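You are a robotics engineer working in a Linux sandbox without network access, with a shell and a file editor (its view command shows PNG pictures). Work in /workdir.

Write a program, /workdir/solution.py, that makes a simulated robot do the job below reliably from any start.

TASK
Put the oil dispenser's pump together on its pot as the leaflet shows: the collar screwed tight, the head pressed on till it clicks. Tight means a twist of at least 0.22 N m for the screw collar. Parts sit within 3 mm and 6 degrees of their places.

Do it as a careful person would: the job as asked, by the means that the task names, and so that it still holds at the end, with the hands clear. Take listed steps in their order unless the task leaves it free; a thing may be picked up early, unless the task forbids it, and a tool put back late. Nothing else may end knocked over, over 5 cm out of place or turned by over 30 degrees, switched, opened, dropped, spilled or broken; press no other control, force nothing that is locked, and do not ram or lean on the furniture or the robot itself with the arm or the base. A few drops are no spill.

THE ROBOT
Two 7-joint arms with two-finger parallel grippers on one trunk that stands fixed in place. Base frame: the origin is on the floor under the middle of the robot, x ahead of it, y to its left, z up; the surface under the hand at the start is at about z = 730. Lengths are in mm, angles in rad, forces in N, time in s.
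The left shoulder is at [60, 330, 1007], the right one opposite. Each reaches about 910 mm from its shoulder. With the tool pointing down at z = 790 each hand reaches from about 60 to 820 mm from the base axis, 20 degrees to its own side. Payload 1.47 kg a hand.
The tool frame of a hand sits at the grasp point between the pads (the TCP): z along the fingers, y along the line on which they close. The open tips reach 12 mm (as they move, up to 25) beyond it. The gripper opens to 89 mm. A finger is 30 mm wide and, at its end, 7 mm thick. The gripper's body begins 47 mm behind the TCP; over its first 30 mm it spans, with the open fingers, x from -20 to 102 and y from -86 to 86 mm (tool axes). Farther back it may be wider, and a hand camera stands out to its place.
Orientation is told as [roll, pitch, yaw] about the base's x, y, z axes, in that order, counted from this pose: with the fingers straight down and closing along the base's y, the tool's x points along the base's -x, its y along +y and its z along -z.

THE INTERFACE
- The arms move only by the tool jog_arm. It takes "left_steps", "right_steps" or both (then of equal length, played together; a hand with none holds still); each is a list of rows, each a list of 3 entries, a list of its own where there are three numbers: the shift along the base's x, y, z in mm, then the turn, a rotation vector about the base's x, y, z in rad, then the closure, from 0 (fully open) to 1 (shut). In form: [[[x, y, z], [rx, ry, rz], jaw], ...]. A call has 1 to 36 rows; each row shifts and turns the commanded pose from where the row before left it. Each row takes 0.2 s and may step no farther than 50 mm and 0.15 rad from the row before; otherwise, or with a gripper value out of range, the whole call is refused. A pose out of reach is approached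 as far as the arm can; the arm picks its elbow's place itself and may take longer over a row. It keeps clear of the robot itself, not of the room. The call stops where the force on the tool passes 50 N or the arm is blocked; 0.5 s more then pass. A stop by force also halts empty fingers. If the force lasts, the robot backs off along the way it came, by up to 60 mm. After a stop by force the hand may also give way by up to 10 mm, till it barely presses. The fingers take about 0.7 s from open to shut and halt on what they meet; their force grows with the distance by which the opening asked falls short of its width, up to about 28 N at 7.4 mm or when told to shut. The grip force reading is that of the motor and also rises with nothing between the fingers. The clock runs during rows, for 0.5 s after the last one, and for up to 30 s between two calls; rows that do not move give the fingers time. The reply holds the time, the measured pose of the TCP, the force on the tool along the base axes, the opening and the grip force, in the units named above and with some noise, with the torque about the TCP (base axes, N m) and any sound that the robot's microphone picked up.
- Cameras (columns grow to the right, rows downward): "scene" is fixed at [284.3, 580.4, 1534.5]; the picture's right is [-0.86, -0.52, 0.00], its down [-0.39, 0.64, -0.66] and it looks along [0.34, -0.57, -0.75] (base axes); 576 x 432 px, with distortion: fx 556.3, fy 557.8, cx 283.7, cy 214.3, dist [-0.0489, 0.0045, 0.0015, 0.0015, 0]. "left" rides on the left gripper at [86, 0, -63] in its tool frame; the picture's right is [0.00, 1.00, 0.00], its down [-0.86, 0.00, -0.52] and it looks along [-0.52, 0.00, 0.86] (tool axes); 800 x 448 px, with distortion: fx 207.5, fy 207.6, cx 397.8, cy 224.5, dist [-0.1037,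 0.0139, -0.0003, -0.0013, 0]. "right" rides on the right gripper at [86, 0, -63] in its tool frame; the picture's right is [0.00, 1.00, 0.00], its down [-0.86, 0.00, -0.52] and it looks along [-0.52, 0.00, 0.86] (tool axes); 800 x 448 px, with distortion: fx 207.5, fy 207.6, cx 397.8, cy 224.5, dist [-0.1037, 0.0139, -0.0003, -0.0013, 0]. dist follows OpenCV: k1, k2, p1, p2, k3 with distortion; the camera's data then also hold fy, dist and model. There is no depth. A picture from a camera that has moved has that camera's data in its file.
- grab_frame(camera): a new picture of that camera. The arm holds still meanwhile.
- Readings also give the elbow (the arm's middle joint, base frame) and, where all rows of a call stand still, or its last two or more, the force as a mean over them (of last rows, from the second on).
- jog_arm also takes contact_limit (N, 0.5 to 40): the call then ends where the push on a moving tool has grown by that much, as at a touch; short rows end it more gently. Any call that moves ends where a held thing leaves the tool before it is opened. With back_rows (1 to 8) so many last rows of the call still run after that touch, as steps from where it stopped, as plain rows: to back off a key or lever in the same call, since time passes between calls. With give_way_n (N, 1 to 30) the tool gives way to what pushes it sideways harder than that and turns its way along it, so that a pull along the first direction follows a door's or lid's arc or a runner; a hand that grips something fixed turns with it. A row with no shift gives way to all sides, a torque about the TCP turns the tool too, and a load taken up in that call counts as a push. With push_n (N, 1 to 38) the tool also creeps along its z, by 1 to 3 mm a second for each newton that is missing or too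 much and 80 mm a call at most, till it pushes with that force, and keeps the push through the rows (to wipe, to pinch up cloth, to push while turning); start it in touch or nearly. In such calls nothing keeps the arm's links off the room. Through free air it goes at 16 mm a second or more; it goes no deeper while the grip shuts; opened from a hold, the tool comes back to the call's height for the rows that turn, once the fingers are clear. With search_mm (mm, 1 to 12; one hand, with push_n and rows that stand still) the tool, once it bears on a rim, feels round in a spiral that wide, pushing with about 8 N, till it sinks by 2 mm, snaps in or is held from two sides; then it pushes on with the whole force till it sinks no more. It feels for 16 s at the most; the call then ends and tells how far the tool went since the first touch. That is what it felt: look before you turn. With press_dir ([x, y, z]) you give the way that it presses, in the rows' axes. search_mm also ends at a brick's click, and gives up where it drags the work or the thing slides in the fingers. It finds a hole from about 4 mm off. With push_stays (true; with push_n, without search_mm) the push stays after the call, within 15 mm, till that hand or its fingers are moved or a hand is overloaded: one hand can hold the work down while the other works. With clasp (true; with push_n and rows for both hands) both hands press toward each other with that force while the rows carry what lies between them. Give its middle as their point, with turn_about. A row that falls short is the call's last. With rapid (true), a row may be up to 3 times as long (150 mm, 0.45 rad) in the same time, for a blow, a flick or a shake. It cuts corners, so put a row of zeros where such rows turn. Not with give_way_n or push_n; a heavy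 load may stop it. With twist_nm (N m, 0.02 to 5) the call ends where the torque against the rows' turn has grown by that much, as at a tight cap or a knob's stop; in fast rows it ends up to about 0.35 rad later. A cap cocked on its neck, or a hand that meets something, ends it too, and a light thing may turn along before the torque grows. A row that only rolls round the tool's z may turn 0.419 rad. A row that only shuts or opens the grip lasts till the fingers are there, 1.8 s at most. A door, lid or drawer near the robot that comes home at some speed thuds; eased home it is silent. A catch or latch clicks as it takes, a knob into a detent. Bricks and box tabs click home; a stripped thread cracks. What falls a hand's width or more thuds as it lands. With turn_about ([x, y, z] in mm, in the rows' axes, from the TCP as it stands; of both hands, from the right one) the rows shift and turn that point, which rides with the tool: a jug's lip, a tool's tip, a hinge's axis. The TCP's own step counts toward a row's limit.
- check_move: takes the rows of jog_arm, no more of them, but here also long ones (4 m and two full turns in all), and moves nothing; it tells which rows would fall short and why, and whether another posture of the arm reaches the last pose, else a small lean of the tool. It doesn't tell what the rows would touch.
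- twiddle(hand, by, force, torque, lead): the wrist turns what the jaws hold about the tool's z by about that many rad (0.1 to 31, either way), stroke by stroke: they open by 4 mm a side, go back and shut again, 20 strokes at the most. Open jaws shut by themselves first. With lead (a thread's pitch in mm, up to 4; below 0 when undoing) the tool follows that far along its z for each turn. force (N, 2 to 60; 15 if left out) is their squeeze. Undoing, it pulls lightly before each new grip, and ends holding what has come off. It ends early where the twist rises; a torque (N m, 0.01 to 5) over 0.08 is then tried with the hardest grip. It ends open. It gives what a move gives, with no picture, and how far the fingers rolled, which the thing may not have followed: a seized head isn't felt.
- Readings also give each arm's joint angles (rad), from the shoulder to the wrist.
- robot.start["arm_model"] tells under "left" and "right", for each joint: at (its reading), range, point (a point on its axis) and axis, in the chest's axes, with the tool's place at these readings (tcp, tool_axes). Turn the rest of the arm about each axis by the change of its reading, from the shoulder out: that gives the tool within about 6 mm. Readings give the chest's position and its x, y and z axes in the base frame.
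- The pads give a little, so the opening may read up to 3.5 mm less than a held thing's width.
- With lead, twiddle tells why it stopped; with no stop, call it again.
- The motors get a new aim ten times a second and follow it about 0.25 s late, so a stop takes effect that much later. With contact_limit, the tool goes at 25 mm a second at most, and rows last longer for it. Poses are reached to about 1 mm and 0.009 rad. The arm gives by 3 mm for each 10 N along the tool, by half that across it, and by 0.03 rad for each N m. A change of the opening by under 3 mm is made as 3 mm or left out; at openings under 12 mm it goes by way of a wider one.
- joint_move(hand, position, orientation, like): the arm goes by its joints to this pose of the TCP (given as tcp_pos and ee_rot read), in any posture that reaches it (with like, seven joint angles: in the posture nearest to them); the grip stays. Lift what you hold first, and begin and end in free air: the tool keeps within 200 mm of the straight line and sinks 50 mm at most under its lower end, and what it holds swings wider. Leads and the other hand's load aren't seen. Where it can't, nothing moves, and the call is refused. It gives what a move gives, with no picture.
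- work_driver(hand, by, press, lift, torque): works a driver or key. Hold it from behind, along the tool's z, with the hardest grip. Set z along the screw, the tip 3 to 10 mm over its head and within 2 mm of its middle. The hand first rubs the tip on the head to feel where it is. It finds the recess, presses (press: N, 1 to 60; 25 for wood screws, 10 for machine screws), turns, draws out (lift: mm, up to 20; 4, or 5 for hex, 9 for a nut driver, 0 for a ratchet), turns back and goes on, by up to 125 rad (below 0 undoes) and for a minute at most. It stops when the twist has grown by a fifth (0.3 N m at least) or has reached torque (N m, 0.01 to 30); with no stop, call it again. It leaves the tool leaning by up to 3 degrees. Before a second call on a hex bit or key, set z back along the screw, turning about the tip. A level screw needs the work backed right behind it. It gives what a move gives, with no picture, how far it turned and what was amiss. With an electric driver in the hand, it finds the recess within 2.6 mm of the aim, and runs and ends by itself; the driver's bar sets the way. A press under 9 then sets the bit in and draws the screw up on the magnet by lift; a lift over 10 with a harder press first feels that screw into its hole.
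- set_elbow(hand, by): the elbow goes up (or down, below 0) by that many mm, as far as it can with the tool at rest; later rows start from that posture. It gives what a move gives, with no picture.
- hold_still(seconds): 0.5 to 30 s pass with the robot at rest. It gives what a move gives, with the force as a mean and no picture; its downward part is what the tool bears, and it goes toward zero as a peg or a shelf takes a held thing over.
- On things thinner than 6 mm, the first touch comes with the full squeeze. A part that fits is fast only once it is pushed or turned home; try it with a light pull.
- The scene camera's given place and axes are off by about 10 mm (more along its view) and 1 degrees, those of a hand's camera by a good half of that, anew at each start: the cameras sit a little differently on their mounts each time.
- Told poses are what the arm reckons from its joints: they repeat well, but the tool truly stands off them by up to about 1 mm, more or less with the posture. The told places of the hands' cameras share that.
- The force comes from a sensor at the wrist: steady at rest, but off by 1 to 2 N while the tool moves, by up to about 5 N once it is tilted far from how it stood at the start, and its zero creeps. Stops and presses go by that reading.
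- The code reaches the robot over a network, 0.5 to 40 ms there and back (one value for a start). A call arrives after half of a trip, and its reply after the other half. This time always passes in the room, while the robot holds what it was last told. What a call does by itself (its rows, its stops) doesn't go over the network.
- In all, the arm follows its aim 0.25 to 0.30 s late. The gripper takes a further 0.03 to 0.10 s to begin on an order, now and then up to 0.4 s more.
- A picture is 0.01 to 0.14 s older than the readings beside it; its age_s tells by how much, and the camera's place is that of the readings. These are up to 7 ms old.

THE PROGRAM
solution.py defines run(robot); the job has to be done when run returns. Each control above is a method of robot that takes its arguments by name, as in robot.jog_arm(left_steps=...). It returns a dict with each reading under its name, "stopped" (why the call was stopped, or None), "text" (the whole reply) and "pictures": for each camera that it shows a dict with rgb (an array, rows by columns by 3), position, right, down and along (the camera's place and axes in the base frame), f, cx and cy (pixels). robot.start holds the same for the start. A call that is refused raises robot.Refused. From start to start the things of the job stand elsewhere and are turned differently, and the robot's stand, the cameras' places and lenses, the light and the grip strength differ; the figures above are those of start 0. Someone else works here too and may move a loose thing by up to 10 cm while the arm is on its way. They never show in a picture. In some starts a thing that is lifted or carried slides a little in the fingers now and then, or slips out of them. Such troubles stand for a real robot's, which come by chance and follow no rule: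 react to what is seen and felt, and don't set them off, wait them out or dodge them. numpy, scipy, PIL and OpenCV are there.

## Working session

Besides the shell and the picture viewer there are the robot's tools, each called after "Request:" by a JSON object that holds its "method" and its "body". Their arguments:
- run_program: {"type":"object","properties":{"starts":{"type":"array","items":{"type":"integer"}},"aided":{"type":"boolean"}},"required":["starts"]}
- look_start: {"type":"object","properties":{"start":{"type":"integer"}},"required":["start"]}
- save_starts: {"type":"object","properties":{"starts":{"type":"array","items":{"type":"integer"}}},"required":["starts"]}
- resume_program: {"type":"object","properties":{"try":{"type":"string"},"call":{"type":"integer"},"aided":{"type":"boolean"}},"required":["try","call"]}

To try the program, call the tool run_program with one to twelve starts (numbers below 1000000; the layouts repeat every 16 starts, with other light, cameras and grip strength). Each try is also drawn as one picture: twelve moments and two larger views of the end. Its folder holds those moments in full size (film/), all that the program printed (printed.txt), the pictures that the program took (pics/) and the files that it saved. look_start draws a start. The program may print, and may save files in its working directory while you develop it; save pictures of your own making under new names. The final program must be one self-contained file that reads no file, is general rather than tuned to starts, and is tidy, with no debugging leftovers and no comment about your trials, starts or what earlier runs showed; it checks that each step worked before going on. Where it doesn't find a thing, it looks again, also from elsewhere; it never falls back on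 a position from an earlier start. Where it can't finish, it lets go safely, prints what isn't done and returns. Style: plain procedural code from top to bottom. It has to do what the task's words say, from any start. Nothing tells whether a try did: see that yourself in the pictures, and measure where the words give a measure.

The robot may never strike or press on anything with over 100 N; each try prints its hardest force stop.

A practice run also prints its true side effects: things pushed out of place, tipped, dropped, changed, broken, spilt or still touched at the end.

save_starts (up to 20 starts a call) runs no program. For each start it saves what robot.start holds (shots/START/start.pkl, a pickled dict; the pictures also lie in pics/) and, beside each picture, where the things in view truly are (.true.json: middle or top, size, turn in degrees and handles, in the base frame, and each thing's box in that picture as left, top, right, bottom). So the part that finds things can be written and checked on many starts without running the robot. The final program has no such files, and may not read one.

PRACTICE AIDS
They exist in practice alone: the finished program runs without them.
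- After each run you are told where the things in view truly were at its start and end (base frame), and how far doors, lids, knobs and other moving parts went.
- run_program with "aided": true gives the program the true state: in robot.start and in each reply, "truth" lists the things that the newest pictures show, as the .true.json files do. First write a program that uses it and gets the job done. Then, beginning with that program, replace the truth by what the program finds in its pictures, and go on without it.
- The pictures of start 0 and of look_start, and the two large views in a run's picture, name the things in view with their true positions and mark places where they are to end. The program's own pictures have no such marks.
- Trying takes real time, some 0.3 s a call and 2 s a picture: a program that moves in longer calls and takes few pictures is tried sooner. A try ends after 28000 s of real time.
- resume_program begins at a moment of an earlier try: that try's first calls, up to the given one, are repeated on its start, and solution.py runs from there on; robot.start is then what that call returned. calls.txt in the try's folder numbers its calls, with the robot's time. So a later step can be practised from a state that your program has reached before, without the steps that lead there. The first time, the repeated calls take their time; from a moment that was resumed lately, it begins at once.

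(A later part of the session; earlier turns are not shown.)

```bash
cd /workdir && sed -n 1,420p solution.py
```

```text
"""Put the oil dispenser's pump together on its pot.

Both hand cameras survey the table and are calibrated on the pot and on their own fingers. Then seal, barrel,
ball, spring, plunger, collar and head are each measured, picked up, lowered into place by touch and checked.
Lengths are in mm, angles in rad; a part's foot is the middle of its lower end.
"""
from itertools import product

import cv2
import numpy as np
from scipy import ndimage
from scipy.spatial import cKDTree
from scipy.spatial.transform import Rotation

SIDE = {"left": 1, "right": -1}
FULL_OPEN = 88.8
LONGEST_STRETCH = 626.0
LEAST_TWIST = 0.42
TOOL_DOWN = np.diag([-1.0, 1.0, -1.0])
UP = np.array([0.0, 0.0, 1.0])
STILL = (np.zeros(3), np.zeros(3))
STATE = {}


# ---------------------------------------------------------------- arms

def unit(angle):
    return np.stack([np.cos(angle), np.sin(angle), np.zeros_like(angle)], -1)


def wrap(angle):
    return (angle + np.pi) % (2 * np.pi) - np.pi


def apart(first, second):
    return np.linalg.norm((first - second)[..., :2], axis=-1)


def shoulder(hand):
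    return np.array([60.0, 330.0 * SIDE[hand], 1007.0])


def bearing(hand, point):
    away = np.asarray(point) - shoulder(hand)
    return np.arctan2(away[1], away[0])


def twisted(hand, point, twist):
    """The yaw of a hand at point whose wrist is wound this far from its stop."""
    return bearing(hand, point) + SIDE[hand] * twist


def nearest_yaw(hand, point, yaw):
    twist = SIDE[hand] * (yaw - bearing(hand, point)) % (2 * np.pi)
    return twisted(hand, point, np.clip(twist, LEAST_TWIST, 2 * np.pi - LEAST_TWIST))


def tool_axes(yaw, lean):
    return Rotation.from_euler("yz", [-lean, yaw]).as_matrix() @ TOOL_DOWN


def tip_reach(width):
    """How far the fingertips stand out beyond the TCP at this opening."""
    return np.sqrt(55.0 ** 2 - ((width - 17.0) / 2) ** 2) - 29.6


def stretch(hand, point, yaw, lean):
    """The span that upper arm and forearm have to bridge for this pose."""
    along = tool_axes(yaw, lean)[:, 2]
    span = np.asarray(point) - 247.0 * along - shoulder(hand)
    rise = span @ along
    return np.hypot(rise, np.sqrt(span @ span - rise ** 2) - 76.0)


def within_reach(hand, point, yaw, lean):
    point = np.array(point, float)
    while stretch(hand, point, yaw, lean) > LONGEST_STRETCH and apart(point, shoulder(hand)) > 300:
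        point -= unit(bearing(hand, point))
    return point


def reading(hand, name):
    return np.array(STATE["reply"][hand + "_" + name])


def tool_frame(hand):
    turn = Rotation.from_euler("xyz", reading(hand, "ee_rot")).as_matrix()
    return reading(hand, "tcp_pos"), turn @ TOOL_DOWN


def tool_pose(hand):
    point, axes = tool_frame(hand)
    yaw = np.arctan2(-axes[0, 1], axes[1, 1])
    wound = twisted(hand, point, reading(hand, "joint angles")[6] + np.pi)
    return point, wound + wrap(yaw - wound), np.arctan2(axes[:, 2] @ unit(yaw), -axes[2, 2])


def jog(hand, rows, **options):
    """Play rows of (shift, turn); true if they ran to their end."""
    closure = STATE["closure"][hand]
    steps = [[[float(v) for v in shift], [float(v) for v in turn], closure] for shift, turn in rows]
    for first in range(0, len(steps), 36):
        STATE["reply"] = STATE["robot"].jog_arm(**{hand + "_steps": steps[first:first + 36]}, **options)
        STATE["snapped"] |= "snap" in STATE["reply"]["text"]
        if STATE["reply"]["stopped"] or "out of reach" in STATE["reply"]["text"]:
            return False
    return True


def set_jaws(hand, width):
    STATE["closure"][hand] = float(np.clip(1 - width / FULL_OPEN, 0, 1))
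    jog(hand, [STILL, STILL])


def shift(hand, offset, step=20.0, **options):
    count = int(np.ceil(np.linalg.norm(offset) / step + 1e-6))
    return jog(hand, [(offset / count, np.zeros(3))] * count + [STILL], **options)


def move(hand, point, yaw, lean=0.0, step=30.0, **options):
    """Go straight toward a pose, drawing in where it is out of reach. Turning the wrist makes the elbow sink."""
    start, yaw0, lean0 = tool_pose(hand)
    twist0, twist1 = yaw0 - bearing(hand, start), yaw - bearing(hand, point)
    turn = abs(twist1 - twist0) + abs(yaw - yaw0 - twist1 + twist0) + abs(lean - lean0)
    count = int(max(1, np.ceil(np.linalg.norm(point - start) / step), np.ceil(turn / 0.135)))
    rows, last, last_axes = [], start, tool_frame(hand)[1]
    for share in np.arange(1, count + 1) / count:
        here = start + share * (point - start)
        angles = bearing(hand, here) + twist0 + share * (twist1 - twist0), lean0 + share * (lean - lean0)
        here, axes = within_reach(hand, here, *angles), tool_axes(*angles)
        rows.append((here - last, Rotation.from_matrix(axes @ last_axes.T).as_rotvec()))
        last, last_axes = here, axes
    pieces = np.array_split(np.arange(count), max(1, int(np.ceil(abs(twist1 - twist0) / 2))))
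    for piece in pieces:
        if not jog(hand, [rows[number] for number in piece] + [STILL], **options):
            return False
        if count > 5 and abs(reading(hand, "joint angles")[2]) > 0.35:
            STATE["reply"] = STATE["robot"].set_elbow(hand=hand, by=150)
    return True


# ---------------------------------------------------------------- cameras and outlines

TABLE = 730.0
LAYERS = {"grey": (-1.0, 0.0, 1.0), "red": (1.0, -1.0, 0.0), "green": (-1.0, 1.0, 0.0), "dark": (-0.2, -0.2, -0.2)}
FINGER_LINES = np.array([[(15, 7.4, -4), (15, 7.4, -13), (0, 1, 0)], [(15, 3, -1.6), (15, 6, -1.6), (0, 0, 1)],
                         [(11, 0, -1.4), (-11, 0, -1.4), (0, -1, 0)], [(-15, 0.2, -6), (-15, 0.2, -30), (0, -1, 0)]])
CAMERA_PLACE = np.array([86.0, 0.0, -62.6])
CAMERA_AXES = np.array([[0.0, -0.8557, -0.5175], [1.0, 0.0, 0.0], [0.0, -0.5175, 0.8557]])


def register(picture, hand, tcp, opening):
    """Give a picture the tool's frame at its moment, on the same footing as the tool's readings."""
    axes = np.column_stack([picture["right"], picture["down"], picture["along"]]) @ CAMERA_AXES.T
    told = picture["position"] - axes @ CAMERA_PLACE
    STATE["gaps"][hand].append(told - tcp)
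    return dict(picture, hand=hand, axes=axes, tcp=told - np.mean(STATE["gaps"][hand], 0), opening=float(opening))


def viewpoint(picture, mount=None):
    mount = STATE["mount"][picture["hand"]] if mount is None else mount
    axes = picture["axes"] @ CAMERA_AXES @ Rotation.from_rotvec(mount[3:]).as_matrix()
    return picture["tcp"] + picture["axes"] @ (CAMERA_PLACE + mount[:3]), axes


def project(picture, points):
    eye, axes = viewpoint(picture)
    local = (np.asarray(points) - eye) @ axes
    depth = np.maximum(local[..., 2], 1e-3)
    x, y = local[..., 0] / depth, local[..., 1] / depth
    k1, k2, p1, p2, k3 = picture["dist"]
    r = np.minimum(x * x + y * y, 9.0)
    gain = 1 + r * (k1 + r * (k2 + r * k3))
    column = picture["cx"] + picture["f"] * (x * gain + 2 * p1 * x * y + p2 * (r + 2 * x * x))
    row = picture["cy"] + picture["fy"] * (y * gain + p1 * (r + 2 * y * y) + 2 * p2 * x * y)
    return np.clip(np.stack([column, row], -1), -2000, 2000).astype(np.float32)


def sample(image, pixels):
    flat = pixels.reshape(-1, 2)
    grid = np.pad(flat, ((0, -len(flat) % 512 + 512), (0, 0))).reshape(-1, 512, 2)
    values = cv2.remap(image, grid, None, cv2.INTER_LINEAR, borderMode=cv2.BORDER_CONSTANT, borderValue=(0, 0, 0))
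    return values.reshape((-1,) + image.shape[2:])[:len(flat)].reshape(pixels.shape[:-1] + image.shape[2:])


def table_grid(step, low=(280, -460), high=(880, 460)):
    x, y = np.meshgrid(np.arange(low[0], high[0], step), np.arange(low[1], high[1], step), indexing="ij")
    return np.stack([x, y, np.zeros_like(x)], -1).astype(float)


def room_mask(picture, margin, held=()):
    """1 where the picture shows the room, 0 on the gripper and on the held bodies (points in the tool's axes)."""
    half, tip = picture["opening"] / 2, tip_reach(picture["opening"])
    boxes = [[(-20, 30), (-48, 48), (-58, -48)]]
    for side in (-1, 1):
        boxes.append([(-15, 15), (side * half, side * (half + 9)), (tip - 32, tip - 1)])
        boxes.append([(-15, 15), (side * half, side * (half + 18)), (tip - 60, tip - 33)])
        boxes.append([(-17, 17), (side * (half - 8), side * (half + 30)), (tip - 90, tip - 55)])
    bodies = [np.stack(np.meshgrid(*[np.linspace(*span, 5) for span in box]), -1).reshape(-1, 3) for box in boxes]
    mask = np.zeros(picture["rgb"].shape[:2], np.uint8)
    for body in bodies + list(held):
        pixels = project(picture, picture["tcp"] + body @ picture["axes"].T)
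        cv2.fillConvexPoly(mask, cv2.convexHull(np.round(pixels).astype(np.int32)), 1)
    mask = cv2.dilate(mask, cv2.getStructuringElement(cv2.MORPH_ELLIPSE, (2 * margin + 1,) * 2))
    return np.pad(1.0 - mask[2:-2, 2:-2].astype(np.float32), 2)


def wood_colour(pictures):
    spots = table_grid(8, (350, -380), (750, 380)) + TABLE * UP
    colours = []
    for picture in pictures:
        pixels = project(picture, spots)
        colours.append(sample(picture["rgb"], pixels)[sample(room_mask(picture, 24), pixels) > 0.99])
    colours = np.concatenate(colours) + 1.0
    return np.median(colours / colours.mean(1, keepdims=True), 0) * np.median(colours.mean(1))


def develop(picture, held=()):
    picture["free"] = room_mask(picture, 3 if STATE["mount"][picture["hand"]].any() else 20, held)
    return picture


def tones(picture):
    """The picture's colours as shares of the table's."""
    return picture["rgb"] / STATE["wood"][picture["hand"]].astype(np.float32)


def blocked(solids, eye, points, upto):
    ray = points - eye
    a = ray[:, 0] ** 2 + ray[:, 1] ** 2 + 1e-9
    nearest = -(ray[:, :2] @ eye[:2]) / a
    miss = eye[:2] @ eye[:2] - a * nearest ** 2
    hit = np.zeros(len(points), bool)
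    for radius, low, high in solids:
        half = np.sqrt(np.maximum(radius ** 2 - miss, 0) / a)
        first, last = np.sort([(low - eye[2]) / (ray[:, 2] + 1e-9), (high - eye[2]) / (ray[:, 2] + 1e-9)], 0)
        hit |= np.maximum(first, nearest - half) < np.minimum(np.minimum(last, nearest + half), upto)
    return hit


def outline(shape, eye):
    """Visible edge points of a turned part, seen from eye, in the part's own axes."""
    found = []
    facing = np.arctan2(eye[1], eye[0])
    for kind, radius, heights, layer in shape["edges"]:
        if kind == "side":
            graze = np.arccos(min(radius / np.hypot(eye[0], eye[1]), 1.0))
            z = np.linspace(*heights, int(np.clip((heights[1] - heights[0]) / 2, 2, 20)))
            angle, z = np.repeat([facing - graze, facing + graze], len(z)), np.tile(z, 2)
        else:
            angle = np.linspace(0, 2 * np.pi, int(np.clip(2.5 * radius, 24, 90)), endpoint=False)
            z = np.full(len(angle), float(heights))
        radial = np.stack([np.cos(angle), np.sin(angle), 0 * angle], -1)
        points = radius * radial + z[:, None] * UP
        tangent = np.tile(UP, (len(z), 1)) if kind == "side" else np.cross(UP, radial)
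        ray = points - eye
        if kind == "ball":
            across = np.cross(eye - heights * UP, UP)
            down = np.cross(eye - heights * UP, across)
            radial = radial[:, :2] @ [across / np.linalg.norm(across), down / np.linalg.norm(down)]
            points = heights * UP + radius * radial
            ray = points - eye
            tangent = np.cross(radial, ray)
        normal = np.cross(tangent, ray)
        normal /= np.linalg.norm(normal, axis=1, keepdims=True)
        normal *= np.sign((normal * radial).sum(1, keepdims=True))
        if kind in ("side", "rim"):
            keep = ~blocked(shape["solids"], eye, points + 0.8 * normal, np.inf)
        else:
            keep = ~blocked(shape["solids"], eye, points + 0.3 * UP, 0.98)
        found.append(np.hstack([points, normal, np.tile(LAYERS[layer], (len(z), 1))])[keep])
    found = np.vstack(found)
    return found[:, :3], found[:, 3:6], found[:, 6:]


def find_edges(picture, points, normal, layer, reach, masked=True):
    """For each point, the plane through the camera that holds the nearby edge, and its weight."""
    eye, axes = viewpoint(picture)
    size = np.linalg.norm(points - eye, axis=1, keepdims=True) / picture["f"]
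    offsets = np.arange(-reach - 2.0, reach + 2.1, 0.5)
    pixels = project(picture, points[:, None] + (size * offsets)[..., None] * normal[:, None])
    tone = sample(tones(picture), pixels)
    slope = -ndimage.gaussian_filter1d((tone * layer[:, None]).sum(2), 1.6, 1, order=1, mode="nearest")
    slope *= 2 / (tone.mean((1, 2))[:, None] + 0.15)
    index = 4 + np.argmax((slope * (1 - 0.3 * (offsets / reach) ** 2))[:, 4:-4], 1)
    before, peak, after = [slope[np.arange(len(index)), index + k] for k in (-1, 0, 1)]
    bend = np.maximum(2 * peak - before - after, 1e-6)
    offset = offsets[index] + 0.5 * np.clip(0.5 * (after - before) / bend, -1, 1)
    weight = np.clip((peak - 0.012) / 0.05, 0, 1) * (np.abs(offset) < reach + 0.2)
    ray = points + size * offset[:, None] * normal - eye
    plane = normal - ray * ((normal * ray).sum(1) / (ray * ray).sum(1))[:, None]
    seen = sample(picture["free"], pixels).min(1) > 0.99 if masked else np.ones(len(points), bool)
    return (plane @ axes / size)[seen], weight[seen], seen


def part_edges(picture, shape, foot, turn, reach):
    local, normal, layer = outline(shape, (viewpoint(picture)[0] - foot) @ turn)
    plane, weight, seen = find_edges(picture, foot + local @ turn.T, normal @ turn.T, layer, reach)
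    return picture, local[seen], plane, weight


def finger_edges(picture, reach):
    half, tip = picture["opening"] / 2, tip_reach(picture["opening"])
    lines = FINGER_LINES + np.array([(0, half, tip), (0, half, tip), (0, 0, 0)])
    first, last, outward = np.vstack([lines, lines * (1, -1, 1)]).repeat(5, 0).transpose(1, 0, 2) @ picture["axes"].T
    points = picture["tcp"] + first + np.tile(np.linspace(0, 1, 5), 8)[:, None] * (last - first)
    normal = np.cross(last - first, points - viewpoint(picture)[0])
    normal *= np.sign((normal * outward).sum(1, keepdims=True)) / np.linalg.norm(normal, axis=1, keepdims=True)
    plane, weight, _ = find_edges(picture, points, normal, np.tile(LAYERS["dark"], (len(points), 1)), reach, False)
    return picture, points, plane, weight


def fit_outline(shape, pictures, foot, freedom=(20, 20, 0, 0, 0), reaches=(6, 4, 2.5, 2), hand=None):
    """Fit place and tilt of a part to its edges; with hand, that hand's camera mount as well."""
    spread = np.array(list(freedom) + ([6, 6, 6, 0.01, 0.01, 0.01] if hand else []), float)
    guess = np.zeros(len(spread))
    start = np.asarray(foot, float)

    def unpack(values):
        values = values * spread
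        return start + values[:3], Rotation.from_rotvec([*values[3:5], 0]).as_matrix(), values[5:] if hand else None

    def misfit(values):
        place, axes, mount = unpack(values)
        gaps = []
        for number, (picture, points, plane, _) in enumerate(edges):
            eye, camera = viewpoint(picture, mount)
            points = place + points @ axes.T if number < len(pictures) else points
            gaps.append((((points - eye) @ camera) * plane).sum(1))
        return np.concatenate(gaps)

    for reach in reaches:
        edges = [part_edges(picture, shape, *unpack(guess)[:2], reach) for picture in pictures]
        if hand:
            edges += [finger_edges(picture, reach) for picture in pictures]
        weight = np.concatenate([edge[3] for edge in edges])
        for _ in range(4):
            gap = misfit(guess)
            slopes = np.column_stack([(misfit(guess + 1e-3 * step) - gap) * 1e3 for step in np.eye(len(guess))])
            trust = weight / (1 + (gap / (0.25 * reach)) ** 2)
            guess = guess - np.linalg.solve(slopes.T * trust @ slopes + np.eye(len(guess)), slopes.T * trust @ gap + guess)
        if hand:
            STATE["mount"][hand] = unpack(guess)[2]
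    gap = misfit(guess)
    support = (weight * np.exp(-(gap / 1.2) ** 2)).sum() / (len(gap) + 10)
    return unpack(guess)[0], unpack(guess)[1], support


# ---------------------------------------------------------------- finding things

NEUTRAL = (0.17, -0.05)
MAP = table_grid(4, (300, -540), (920, 470)) + TABLE * UP
RADIUS = {"pot": 68, "seal": 21, "barrel": 20, "ball": 7, "spring": 9, "plunger": 9.5, "collar": 26, "head": 15}
HEIGHT = {"pot": 108, "seal": 12, "barrel": 111, "ball": 14, "spring": 50, "plunger": 75, "collar": 36, "head": 26}
SOLIDS = {"seal": [(20.8, 8, 12), (15, 0, 8)], "barrel": [(20, 96, 99), (12.2, 0, 111)], "ball": [(6, 3, 13)],
          "spring": [(9, 0, 50)], "plunger": [(9.5, 0, 14), (6, 14, 63), (4, 63, 75)],
          "collar": [(26, 0, 20), (24.5, 20, 32), (16, 32, 36)], "head": [(15, 0, 26)]}
RINGS = {"seal": [(12.7, 0), (12.7, 12)], "barrel": [(9.9, 111)], "collar": [(22, 0), (6.5, 36)], "head": [(4, 0)]}
GREY = ("barrel", "ball", "spring", "collar")
SPOUT = np.array([(x, 0, 19) for x in range(14, 66, 2)] + [(66, 0, z) for z in (17, 15, 13)], float)


def silhouette(solids, layer):
    edges = [("side", radius, (low + 1, high - 1), layer) for radius, low, high in solids if high - low > 3]
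    return edges + [("rim", radius, z, layer) for radius, *ends in solids for z in set(ends)]


def turned(solids, layer, *more):
    return {"solids": solids, "edges": silhouette(solids, layer) + list(more)}


SHAPES = {
    "pot": {"solids": [(20, 90, 108)], "edges": [("ring", 66.1, 86.3, "grey"), ("ring", 15.2, 108, "dark")]},
    "lid": {"solids": [(28, 90, 190)], "edges": [("ring", 66.1, 86.3, "grey")]},
    "nib": {"solids": [(3.7, 63, 74.5), (5.9, 0, 63)],
            "edges": [("side", 5.9, (42, 62), "grey"), ("side", 3.7, (66, 73), "grey"), ("rim", 3.7, 74.5, "grey")]},
    "seal": turned([(20.7, 8.2, 11.7)], "red"),
    "barrel": turned([(20, 99, 99), (12.2, 99, 110.6)], "grey", ("ring", 9.7, 110.6, "dark")),
    "ball": {"solids": [], "edges": [("ball", 4.9, 7.9, "grey")]},
    "spring": turned([(8.8, 3, 50.5)], "grey"),
    "plunger": {"solids": [(3.7, 63, 74.5), (5.9, 0, 63)],
                "edges": [("side", 5.9, (22, 62), "grey"), ("side", 3.7, (66, 73), "grey"), ("rim", 3.7, 74.5, "grey")]},
    "collar": turned([(25.9, 0.7, 20), (24.5, 20, 32), (16, 32, 36)], "dark", ("ring", 6.35, 36, "dark")),
    "head": turned([(14.4, 4, 24.7)], "green"),
}
HUE, SPOT, SEEN = 0, 1, 2
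LOOKS = {
    "pot": (NEUTRAL, [(55, 90, 90, HUE, 1), (82, 86, 86, HUE, -1)]),
    "seal": ((-0.27, 0.33), [(17, 12, 12, HUE, 1), (27, 10, 10, HUE, -1), (2, 6, 6, HUE, -0.7)]),
    "barrel": (NEUTRAL, [(16, 99, 99, HUE, 0.5), (5, 111, 111, SPOT, 0.6), (16, 99, 99, SPOT, -0.6), (27, 99, 105, HUE, -0.3)]),
    "ball": (NEUTRAL, [(1.5, 8, 8, HUE, 1), (12, 7, 7, HUE, -1.7)]),
    "spring": ((0.14, -0.04), [(5, 8, 46, HUE, 1.2), (16, 2, 50, HUE, -1.7)]),
    "plunger": ((0.42, -0.17), [(2, 32, 72, HUE, 1), (14, 36, 76, HUE, -1)]),
    "collar": (NEUTRAL, [(20, 8, 32, HUE, 1), (34, 2, 32, HUE, -1)]),
    "head": ((0.25, -0.35), [(10, 14, 25, HUE, 1), (22, 4, 25, HUE, -1)]),
}


def hues(picture):
    red, green, blue = cv2.GaussianBlur(tones(picture), (0, 0), 0.8).transpose(2, 0, 1) + 0.04
    return (blue - red) / (blue + red), (red - green) / (red + green), green


def layered(picture, *layers):
    """An 8-bit image of these layers, blank on the gripper, with a last layer that tells where the room is seen."""
    return (255 * np.clip(np.dstack(layers + (picture["free"],)), 0, 1) * picture["free"][..., None]).astype(np.uint8)


def likeness(picture, hue):
    """Per pixel: how near it is to this hue, how dark beside its neighbours, and whether the room is seen."""
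    cool, warm, light = hues(picture)
    match = 1.25 - 1.4 * np.hypot(cool - hue[0], warm - hue[1]) / np.hypot(*hue)
    spot = 2.5 * (1 - light / cv2.GaussianBlur(light, (0, 0), 9))
    return layered(picture, match, spot)


def probe_scores(pictures, maps, spots, probes):
    """For each spot, the weighted likeness at rings of probes round it, averaged over the views."""
    angle = np.linspace(0, 2 * np.pi, 10, endpoint=False)
    score = np.zeros(len(spots))
```

```bash
cd /workdir && sed -n 420,830p solution.py
```

```text
    score = np.zeros(len(spots))
    for radius, low, high, layer, share in probes:
        total, count = np.zeros(len(spots)), np.full(len(spots), 0.3)
        for picture, image in zip(pictures, maps):
            eye = viewpoint(picture)[0]
            toward = eye - spots - high * UP
            distance = np.linalg.norm(toward, axis=1)
            near = np.flatnonzero((distance < 480) & (toward[:, 2] > 0.42 * distance))
            facing = np.arctan2(toward[near, 1], toward[near, 0])[:, None] + angle
            rise = np.broadcast_to(low + (high - low) * (1 - np.cos(angle)) / 2, facing.shape)
            points = spots[near, None] + np.stack([radius * np.cos(facing), radius * np.sin(facing), rise], -1)
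            values = sample(image, project(picture, points)).mean(1) / 255
            weight = (250 / distance[near]) ** 2
            if "pot" in STATE["places"]:
                foot = STATE["places"]["pot"]
                weight *= ~blocked([(68, 0, 88)], eye - foot, spots[near] + 0.5 * (low + high) * UP - foot, 1)
            total[near] += weight * values[:, layer]
            count[near] += weight * values[:, SEEN]
        score += share * total / count
    return score


def candidates(name, pictures, spots, most=4):
    hue, probes = LOOKS[name]
    maps = [likeness(picture, hue) for picture in pictures]
    spots = spots[probe_scores(pictures, maps, spots, probes[:1]) > 0.3 * probes[0][4]]
    score = probe_scores(pictures, maps, spots, probes)
    found = []
    while len(found) < most and len(spots):
        best = np.argmax(score)
        found.append((spots[best], score[best]))
        far = np.linalg.norm(spots - spots[best], axis=1) > 25
        spots, score = spots[far], score[far]
    return found


def mean_over_views(pictures, images, points, weights=None):
    """Mean of the images at the points over the views that see them, and how much was seen."""
    total, count = 0.0, 0.0
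    for number, (picture, image) in enumerate(zip(pictures, images)):
        pixels = project(picture, points)
        weight = sample(picture["free"], pixels) * (1.0 if weights is None else weights[number])
        total, count = total + weight * sample(image.astype(np.float32), pixels), count + weight
    return total / (count + 1e-6), count


def spout_angle(pictures, foot):
    angle = np.radians(np.arange(360))
    points = foot + 20 * UP + np.arange(24, 56, 4)[:, None, None] * unit(angle)
    images = [likeness(picture, LOOKS["head"][0])[..., HUE] for picture in pictures]
    weights = [np.linalg.norm(viewpoint(picture)[0] - foot) ** -3 * 1e7 for picture in pictures]
    green = mean_over_views(pictures, images, points, weights)[0].mean(0)
    best = np.argmax(ndimage.gaussian_filter1d(green, 3, mode="wrap"))
    near = np.arange(-9, 10)
    share = np.maximum(green[(best + near) % 360] - 0.3 * green[best], 0) + 1e-6
    return np.radians(best + near @ share / share.sum())


def label_angle(pictures):
    """Where the middle of the label's green band is on the pot's wall; None if it isn't seen."""
    degrees = np.arange(360)
    outward = unit(np.radians(degrees))
    points = STATE["places"]["pot"] + 67 * outward + np.array([52, 56, 60])[:, None, None] * UP
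    toward = [viewpoint(picture)[0] - points for picture in pictures]
    weights = [np.maximum(200 * (way * outward).sum(2) / (way * way).sum(2) - 0.06, 0) ** 2 for way in toward]
    green, seen = mean_over_views(pictures, [-hues(picture)[1] for picture in pictures], points, weights)
    green, seen = green.mean(0), np.minimum(seen.min(0), 0.02)
    band = np.interp(np.abs((degrees + 180) % 360 - 180), [26, 30, 36.5, 39.5], [0.08, 0.16, 0.16, 0.0])
    gain = [(seen * (green ** 2 - (green - np.roll(band, turn)) ** 2)).sum() for turn in degrees]
    return np.radians(np.argmax(gain)) if max(gain) > 0.001 else None


def skin(name):
    """Points just under a part's surface and points just outside it, in its own axes."""
    points = np.random.default_rng(0).uniform((-32, -32, -6), (76, 32, HEIGHT[name] + 6), (60000, 3))
    radial, height = np.hypot(points[:, 0], points[:, 1]), points[:, 2]
    gap = np.min([np.max([radial - radius, low - height, height - high], 0) for radius, low, high in SOLIDS[name]], 0)
    if name == "seal":
        gap = np.maximum(gap, 12.5 - radial)
    if name == "head":
        gap = np.minimum(gap, cKDTree(SPOUT).query(points)[0] - 4)
    return points[(gap > -3) & (gap < -0.5)][:400], points[(gap > 1.5) & (gap < 5)][:500]


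def body(name):
    return STATE["places"][name] + skin(name)[0] @ STATE["turns"][name].T


def footprint(name, margin):
    if name == "pot":
        return apart(MAP, STATE["places"]["pot"]) < RADIUS["pot"] + margin
    return ndimage.binary_fill_holes(cKDTree(body(name)[:, :2]).query(MAP[..., :2], distance_upper_bound=99)[0] < margin + 1)


def height_map(pictures):
    """Top of all that is neither bare table nor a known part, carved out of the views."""
    maps = []
    for picture in pictures:
        cool, warm, light = hues(picture)
        bare = cv2.erode(np.clip((0.085 - np.hypot(cool, 1.5 * warm)) / 0.03, 0, 1), np.ones((3, 3)))
        white = (np.hypot(cool - NEUTRAL[0], warm - NEUTRAL[1]) < 0.07) & (light > 0.7)
        brown = (cool < -0.04) & (warm > 0.04) & (warm < 0.2)
        maps.append(layered(picture, bare, white, brown))

    def shares(points):
        total, pot = np.zeros((len(points), 4)), STATE["places"]["pot"]
        for picture, image in zip(pictures, maps):
            eye = viewpoint(picture)[0]
            seen = (np.linalg.norm(points - eye, axis=1) < 480) & ~blocked([(70, 0, 88)], eye - pot, points - pot, 1)
            total += sample(image, project(picture, points)) * seen[:, None] / 255
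        return np.vstack([total[:, :3].T / (total[:, 3] + 0.01), total[:, 3] > 0.5])

    bare, white, brown, seen = shares(MAP.reshape(-1, 3) + 4 * UP).reshape((4,) + MAP.shape[:2])
    taken = (bare < 0.25) & (seen > 0)
    cells = ndimage.binary_dilation(taken, iterations=2)
    height = 10.0 * taken
    for level in np.arange(12, 130, 8):
        above = shares(MAP[cells] + level * UP)
        filled = above[0] + above[1] * (white[cells] < 0.4) < 0.25
        height[cells] = np.where(filled & (above[3] > 0), level + 6, height[cells])
    for name in STATE["places"]:
        height[footprint(name, 8 + 0.15 * HEIGHT[name])] = 0
    block = np.zeros_like(taken)
    block[taken] = shares(MAP[taken] + 25 * UP)[2] > 0.5
    block = ndimage.binary_fill_holes(ndimage.binary_closing(block & (brown > 0.4), np.ones((3, 3))))
    block = ndimage.binary_opening(block, np.ones((4, 4)))
    if "plunger" in STATE["places"] and STATE["places"]["plunger"][2] > TABLE + 3:
        block &= apart(MAP, STATE["places"]["plunger"]) < 115
    height[ndimage.binary_dilation(block, iterations=7)] = 0
    height[ndimage.binary_dilation(block)] = 27
    board = ndimage.binary_opening(ndimage.binary_fill_holes(taken & (brown < 0.4)), np.ones((9, 25)))
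    slope = 8.4 * ndimage.distance_transform_edt(board) + 8
    return np.where(ndimage.binary_dilation(board, iterations=4), slope * ndimage.binary_dilation(board), height)


# ---------------------------------------------------------------- parts that have moved, fallen or slid

def carve(name, pictures, points):
    """How well all views agree that each point has the part's hue. The pot's lid shares the hue of grey parts."""
    images = [likeness(picture, LOOKS[name][0]) for picture in pictures]
    images = [cv2.GaussianBlur(image, (0, 0), 1.5) if name == "spring" else image for image in images]
    pot, agreement = STATE["places"]["pot"], []
    for piece in np.array_split(points.reshape(-1, 3), 12):
        total, count = 0.3 * np.log(0.1), 0.3
        for picture, image in zip(pictures, images):
            eye, values = viewpoint(picture)[0], sample(image, project(picture, piece)) / 255
            hidden = blocked([(69, 0, 89)], eye - pot, piece - pot, np.inf if name in GREY else 1)
            distance = np.linalg.norm(piece - eye, axis=1)
            weight = values[:, SEEN] * (distance < 450) * ~hidden * 200 / distance
            total, count = total + weight * np.log(values[:, HUE] / (values[:, SEEN] + 1e-3) + 0.1), count + weight
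        agreement.append(np.exp(total / count))
    return np.concatenate(agreement).reshape(points.shape[:-1])


def blobs(name, pictures, before):
    """Spots that have a part's hue in these pictures but not in those from before, the likeliest first."""
    points = MAP[:, :, None] + np.array([7, 14, 22, 34, 50, 98] + [118, 142] * (name not in GREY))[:, None] * UP
    now, then = [carve(name, views, points) for views in (pictures, before)]
    volume, spots = ndimage.gaussian_filter(now - ndimage.maximum_filter(then, (3, 3, 1)), (0.8, 0.8, 0)), []
    for other in STATE["places"]:
        if other != "pot":
            volume[footprint(other, 6)] = 0
    while len(spots) < 3 and volume.max() > 0.08:
        spots.append(points.reshape(-1, 3)[np.argmax(volume)])
        volume[apart(MAP, spots[-1]) < 25 + HEIGHT[name] / 2] = 0
    return spots


def fill_volume(name, pictures, spot, known, ground):
    """Resting poses (score, foot, axes) that fill what the views carve out round spot; twelve of them stand on end."""
    reach = int(HEIGHT[name] / 2) + 60
    low = np.array([spot[0] - reach, spot[1] - reach, TABLE + 1])
    grid = low + 2.0 * np.indices((reach, reach, int(spot[2] - TABLE + reach) // 2), np.float32).transpose(1, 2, 3, 0)
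    volume = carve(name, pictures, grid) * np.where(grid[..., 2] < TABLE + under(known, grid[:, :, :1]), 0.3, 1)
    inside, outside = skin(name)
    middle = inside.mean(0) * UP
    points = np.vstack([inside, outside]) - middle
    weights = np.r_[np.full(len(inside), 1 / len(inside)), np.full(len(outside), -1 / len(outside))]
    turns = Rotation.concatenate([Rotation.create_group("D6"), Rotation.create_group("I")])
    random, centres = np.random.default_rng(0), np.tile(spot, (72, 1))
    parents, fresh = np.arange(72).repeat(12), (np.arange(864) % 12 > 0)[:, None]
    freedom, spinning = fresh * np.where(parents[:, None] < 12, UP, 1), (np.arange(864) % 12 > 8)[:, None] * UP
    for spread in np.geomspace(1, 0.04, 40):
        centres = centres[parents] + fresh * random.normal(0, (4 + HEIGHT[name] / 10) * spread, (864, 3))
        turns = Rotation.from_rotvec(freedom * random.normal(0, 0.4 * spread, (864, 3))) * turns[parents]
        turns = turns * Rotation.from_rotvec(spinning * random.uniform(-np.pi, np.pi, (864, 1)))
        placed = centres[:, None] + points @ turns.as_matrix().transpose(0, 2, 1)
        scores = ndimage.map_coordinates(volume, ((placed - low) / 2).transpose(2, 0, 1), order=1, cval=0.1) @ weights
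        rise = placed[:, :len(inside), 2] - TABLE - 0.8
        hover = (rise - under(ground, placed[:, :len(inside)])).min(1)
        scores -= 0.03 * np.maximum(-rise.min(1), 0) + 0.015 * np.clip(hover, 0, 20)
        fittest = 12 * np.arange(72) + scores.reshape(72, 12).argmax(1)
        centres, turns, scores = centres[fittest], turns[fittest], scores[fittest]
    return list(zip(scores, centres - turns.apply(middle), turns.as_matrix()))


def find_pose(name, pictures, spot, known, ground):
    """Of the poses that fill the volume, the one whose edges are seen best: (score, foot, axes)."""
    fields, poses = [edge_field(picture) for picture in pictures], []
    for filled, foot, turn in fill_volume(name, pictures, spot, known, ground):
        edges = [edge_matches(name, *view, foot, turn)[2].max(1) for view in zip(pictures, fields)]
        sharp = np.concatenate(edges).mean() + 0.05 * (abs(turn[2, 2]) > 0.9999)
        poses.append((filled + 0.5 * sharp * (name != "ball"), foot, turn))
    return max(poses, key=lambda pose: pose[0])


def under(heights, points):
    return ndimage.map_coordinates(heights, np.moveaxis(points - MAP[0, 0], -1, 0)[:2] / 4, order=0)


def edge_matches(name, picture, field, foot, turn):
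    """Points a little to either side of a part's visible edges, the edges' ways, and how well the picture agrees."""
    circles = [(radius, z) for radius, *ends in SOLIDS[name] for z in ends] + RINGS.get(name, [])
    shape = {"solids": SOLIDS[name], "edges": [edge for edge in silhouette(SOLIDS[name], "grey") if edge[0] == "side"]}
    if name == "spring":
        shape, circles = {"solids": [], "edges": []}, [(8.5, z) for z in np.linspace(0.5, 49.5, 9)]
    shape["edges"] += [("ring", radius, z, "grey") for radius, z in circles]
    points, normal, _ = outline(shape, (viewpoint(picture)[0] - foot) @ turn)
    tries = points[:, None] + np.linspace(-1.5, 1.5, 13)[:, None] * normal[:, None]
    pixels = project(picture, foot + tries @ turn.T)
    across, down = (pixels[:, -1] - pixels[:, 0]).T
    ways = unit(2 * np.arctan2(down, across))[:, :2]
    return tries, ways, (sample(field, pixels) * ways[:, None]).sum(2)


def edge_field(picture):
    """Per pixel the doubled direction of its edge, scaled so that all clear edges count alike."""
    light = np.log(cv2.GaussianBlur(tones(picture), (0, 0), 0.9) + 0.15) @ [[0.33, 1.5, -1], [0.33, -1.5, 0], [0.33, 0, 1]]
    down, across = np.gradient(light, axis=(0, 1))
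    power = cv2.dilate((across ** 2 + down ** 2).sum(2), np.ones((5, 5))) + 0.001
    field = np.dstack([(across ** 2 - down ** 2).sum(2), 2 * (across * down).sum(2)])
    return (field * (room_mask(picture, 1) / power)[..., None]).astype(np.float32)


def from_tool(picture):
    return dict(picture, tcp=np.zeros(3), axes=np.eye(3))


def learn_marks(name, picture):
    """Points on the held part where this picture shows edges, and the edges' directions."""
    axes = tool_axes(0, STATE["slant"])
    tries, ways, match = edge_matches(name, from_tool(picture), edge_field(picture), STATE["held"], axes.T)
    clear = match.max(1) > 0.4
    weights = np.where(clear, 1, 0.3)
    return tries[np.arange(len(tries)), np.where(clear, match.argmax(1), 6)], ways * weights[:, None] / weights.sum()


def track_marks(picture, arm):
    """How well the held part's marks are seen, and its foot and slant; it may turn about a point arm up its axis."""
    (points, ways), field, view = STATE["marks"], edge_field(picture), from_tool(picture)
    slides = np.stack(np.meshgrid(np.arange(-8.0, 9), 0, np.arange(-10.0, 17)), -1).reshape(-1, 3)
    pivot, fits = STATE["held"] + arm * tool_axes(0, STATE["slant"])[2], []
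    for turn in np.arange(-int(0.45 * arm), int(0.45 * arm) + 1) / arm:
        axes = tool_axes(0, STATE["slant"] + turn)
        feet = pivot + slides - arm * axes[2]
        scores = (sample(field, project(view, feet[:, None] + points @ axes)) * ways).sum((1, 2))
        scores -= np.abs(slides) @ (0.004, 0, 0.001) + 0.08 * abs(turn)
        fits.append((scores.max(), STATE["slant"] + turn, feet[np.argmax(scores)]))
    score, slant, foot = max(fits, key=lambda fit: fit[0])
    before = (sample(field, project(view, STATE["held"] + points @ tool_axes(0, STATE["slant"]))) * ways).sum()
    return (score, foot, slant) if score > before + 0.09 else (before, STATE["held"], STATE["slant"])


# ---------------------------------------------------------------- looking

ORDER = ("seal", "barrel", "ball", "spring", "plunger", "collar", "head")
WIDTH = {"seal": 41.4, "barrel": 24.4, "ball": 14, "spring": 18, "plunger": 12, "collar": 52, "head": 30}
GRIP = {"seal": 3, "barrel": 101, "ball": 1.5, "spring": 39, "plunger": 52, "collar": 8, "head": 5}
MOUTH = {"seal": 108, "barrel": 112, "ball": 128, "spring": 128, "plunger": 128, "collar": 171, "head": 171}
SEAT = {"seal": 100, "barrel": 17, "plunger": 96, "collar": 96, "head": 160}
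TOP = {"seal": 120, "barrel": 128, "ball": 128, "spring": 128, "plunger": 171, "collar": 171, "head": 195}
STAND = {"plunger": 6.0}
PITCH = 3.0
CRUISE = 960.0
HAND_LENGTH = 350.0
PARKING = np.array([330.0, 380.0, 1050.0])
SURVEY = ((400, 300), (530, 300), (660, 300), (660, 100), (530, 100), (400, 100))
ROUND_POT = ((0.4, 960, -70, 60), (0.4, 900, -30, -50), (1.7, 900, -30, 0), (1.7, 980, -70, 40),
             (3.1, 980, -70, -50), (3.1, 900, -30, 0), (4.6, 900, -30, 0), (4.6, 980, -70, -40))


def snap(hand):
    picture = STATE["robot"].grab_frame(camera=hand)["pictures"][hand]
    return develop(register(picture, hand, reading(hand, "tcp_pos"), reading(hand, "opening")), held_bodies())


def held_bodies():
    if STATE["held"] is None:
        return []
    name = STATE["loose"][0]
    ring = (RADIUS[name] + 3) * unit(np.linspace(0, 2 * np.pi, 16))
    ends = np.vstack([ring + height * UP for height in (-3, HEIGHT[name] + 3)])
    return [STATE["held"] + ends @ tool_axes(0, STATE["slant"])]


def at_height(point, height):
    return np.array([point[0], point[1], height], float)


def hand_for(point):
    return "left" if point[1] > 0 else "right"


def travel(hand, point, yaw, lean=0.0, height=CRUISE):
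    """Go up to a clear height, across, and straight to point."""
    start, yaw0, lean0 = tool_pose(hand)
    legs = [(at_height(start, height), yaw0, lean0)] * int(start[2] < height - 3)
    legs += [(at_height(point, height), yaw, lean)] * int(point[2] < height - 3) + [(point, yaw, lean)]
    for leg in legs:
        if not move(hand, *leg) and STATE["reply"]["stopped"]:
            raise RuntimeError("the %s arm was stopped (%s)" % (hand, STATE["reply"]["stopped"]))


def park(hand):
    point = PARKING * (1, SIDE[hand], 1)
    if np.linalg.norm(reading(hand, "tcp_pos") - point) > 20:
        travel(hand, point, twisted(hand, point, LEAST_TWIST))


def use(hand):
    park("left" if hand == "right" else "right")
    STATE["hand"] = hand


def survey(hand):
    use(hand)
    pictures = []
    for x, y in SURVEY:
        point = np.array([x, SIDE[hand] * y, 945.0])
        travel(hand, point, twisted(hand, point, max(0.25, -SIDE[hand] * bearing(hand, point))), height=945)
        if STATE["closure"][hand] > 0:
            set_jaws(hand, FULL_OPEN)
        pictures.append(snap(hand))
    return pictures


def standing(name, pictures):
    """The two best matches on the table for an upright part, with their scores."""
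    spots = table_grid(6 if name == "pot" else 3).reshape(-1, 3) + (TABLE + STAND.get(name, 0)) * UP
    if name != "pot":
        spots = spots[apart(spots, STATE["places"]["pot"]) > RADIUS["pot"]]
    found = candidates(name, pictures, spots, 2)
    return found


def find(name, pictures):
    return next((spot for spot, score in standing(name, pictures) if score > 0.5), None)


def best_near(name, pictures, foot, reach):
    """The best match for an upright part within reach of foot, and its score."""
    spots = foot + table_grid(1, (-reach, -reach), (reach + 1, reach + 1)).reshape(-1, 3)
    return (candidates(name, pictures, spots, 1) + [(foot, 0.0)])[0]


def support_in(shape, picture, foot):
    return fit_outline(shape, [picture], foot, freedom=np.zeros(5), reaches=(2,))[2]


def calibrate(hand, pot):
    """Learn how this hand's camera sits, and the table's level, from views all round the pot; None if it fails."""
    use(hand)
    pictures, toward = [], bearing(hand, pot)
    for twist, height, outward, aside in ROUND_POT:
        point = at_height(pot + outward * unit(toward) + aside * unit(toward + np.pi / 2), height)
        travel(hand, point, twisted(hand, point, twist), height=900)
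        pictures.append(snap(hand))
    pot, _, support = fit_outline(SHAPES["pot"], pictures, pot, freedom=(20, 20, 5, 0.005, 0.005),
                                  reaches=(30, 24, 16, 12, 8, 5, 3, 2, 2), hand=hand)
    each = [support_in(SHAPES["pot"], picture, pot) for picture in pictures]
    if support > 0.7 and min(each) > 0.35:
        STATE["places"]["pot"], STATE["level"][hand] = pot, pot[2]
        return pictures
    STATE["mount"][hand] = np.zeros(6)
    return None


def standing_pose(name, pictures, foot):
    near = sorted(pictures, key=lambda picture: np.linalg.norm(viewpoint(picture)[0] - foot))[:5]
    foot = fit_outline(SHAPES["lid" if name == "pot" else name], near, foot, reaches=(8, 5, 3, 2))[0]
    return foot, Rotation.from_rotvec(UP * (spout_angle(pictures, foot) if name == "head" else 0)).as_matrix()


def map_parts(names, pictures):
    """Note where the pot and these parts stand; a part that isn't made out keeps the place it had."""
    for name in ["pot"] + names:
        foot = find(name, pictures)
        if foot is not None:
            STATE["places"][name], STATE["turns"][name] = standing_pose(name, pictures, foot)
        elif name == "pot":
            raise RuntimeError("the pot was not found")


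def get_to_know_table():
    for _ in range(4):
        pictures = []
        for hand in SIDE:
            views = survey(hand)
            STATE["wood"][hand] = wood_colour(views)
            pictures += [develop(picture) for picture in views]
        pot = find("pot", pictures)
        for hand in ("right", "left"):
            if pot is not None and hand not in STATE["level"]:
                pictures += calibrate(hand, pot) or []
                pot = STATE["places"]["pot"] if hand in STATE["level"] else None
        if pot is not None:
            map_parts(STATE["loose"], [develop(picture) for picture in pictures])
            STATE["heights"] = height_map(pictures)
            STATE["first"] = pictures[:2 * len(SURVEY)], STATE["heights"]
            return
    raise RuntimeError("the pot was not found")
```

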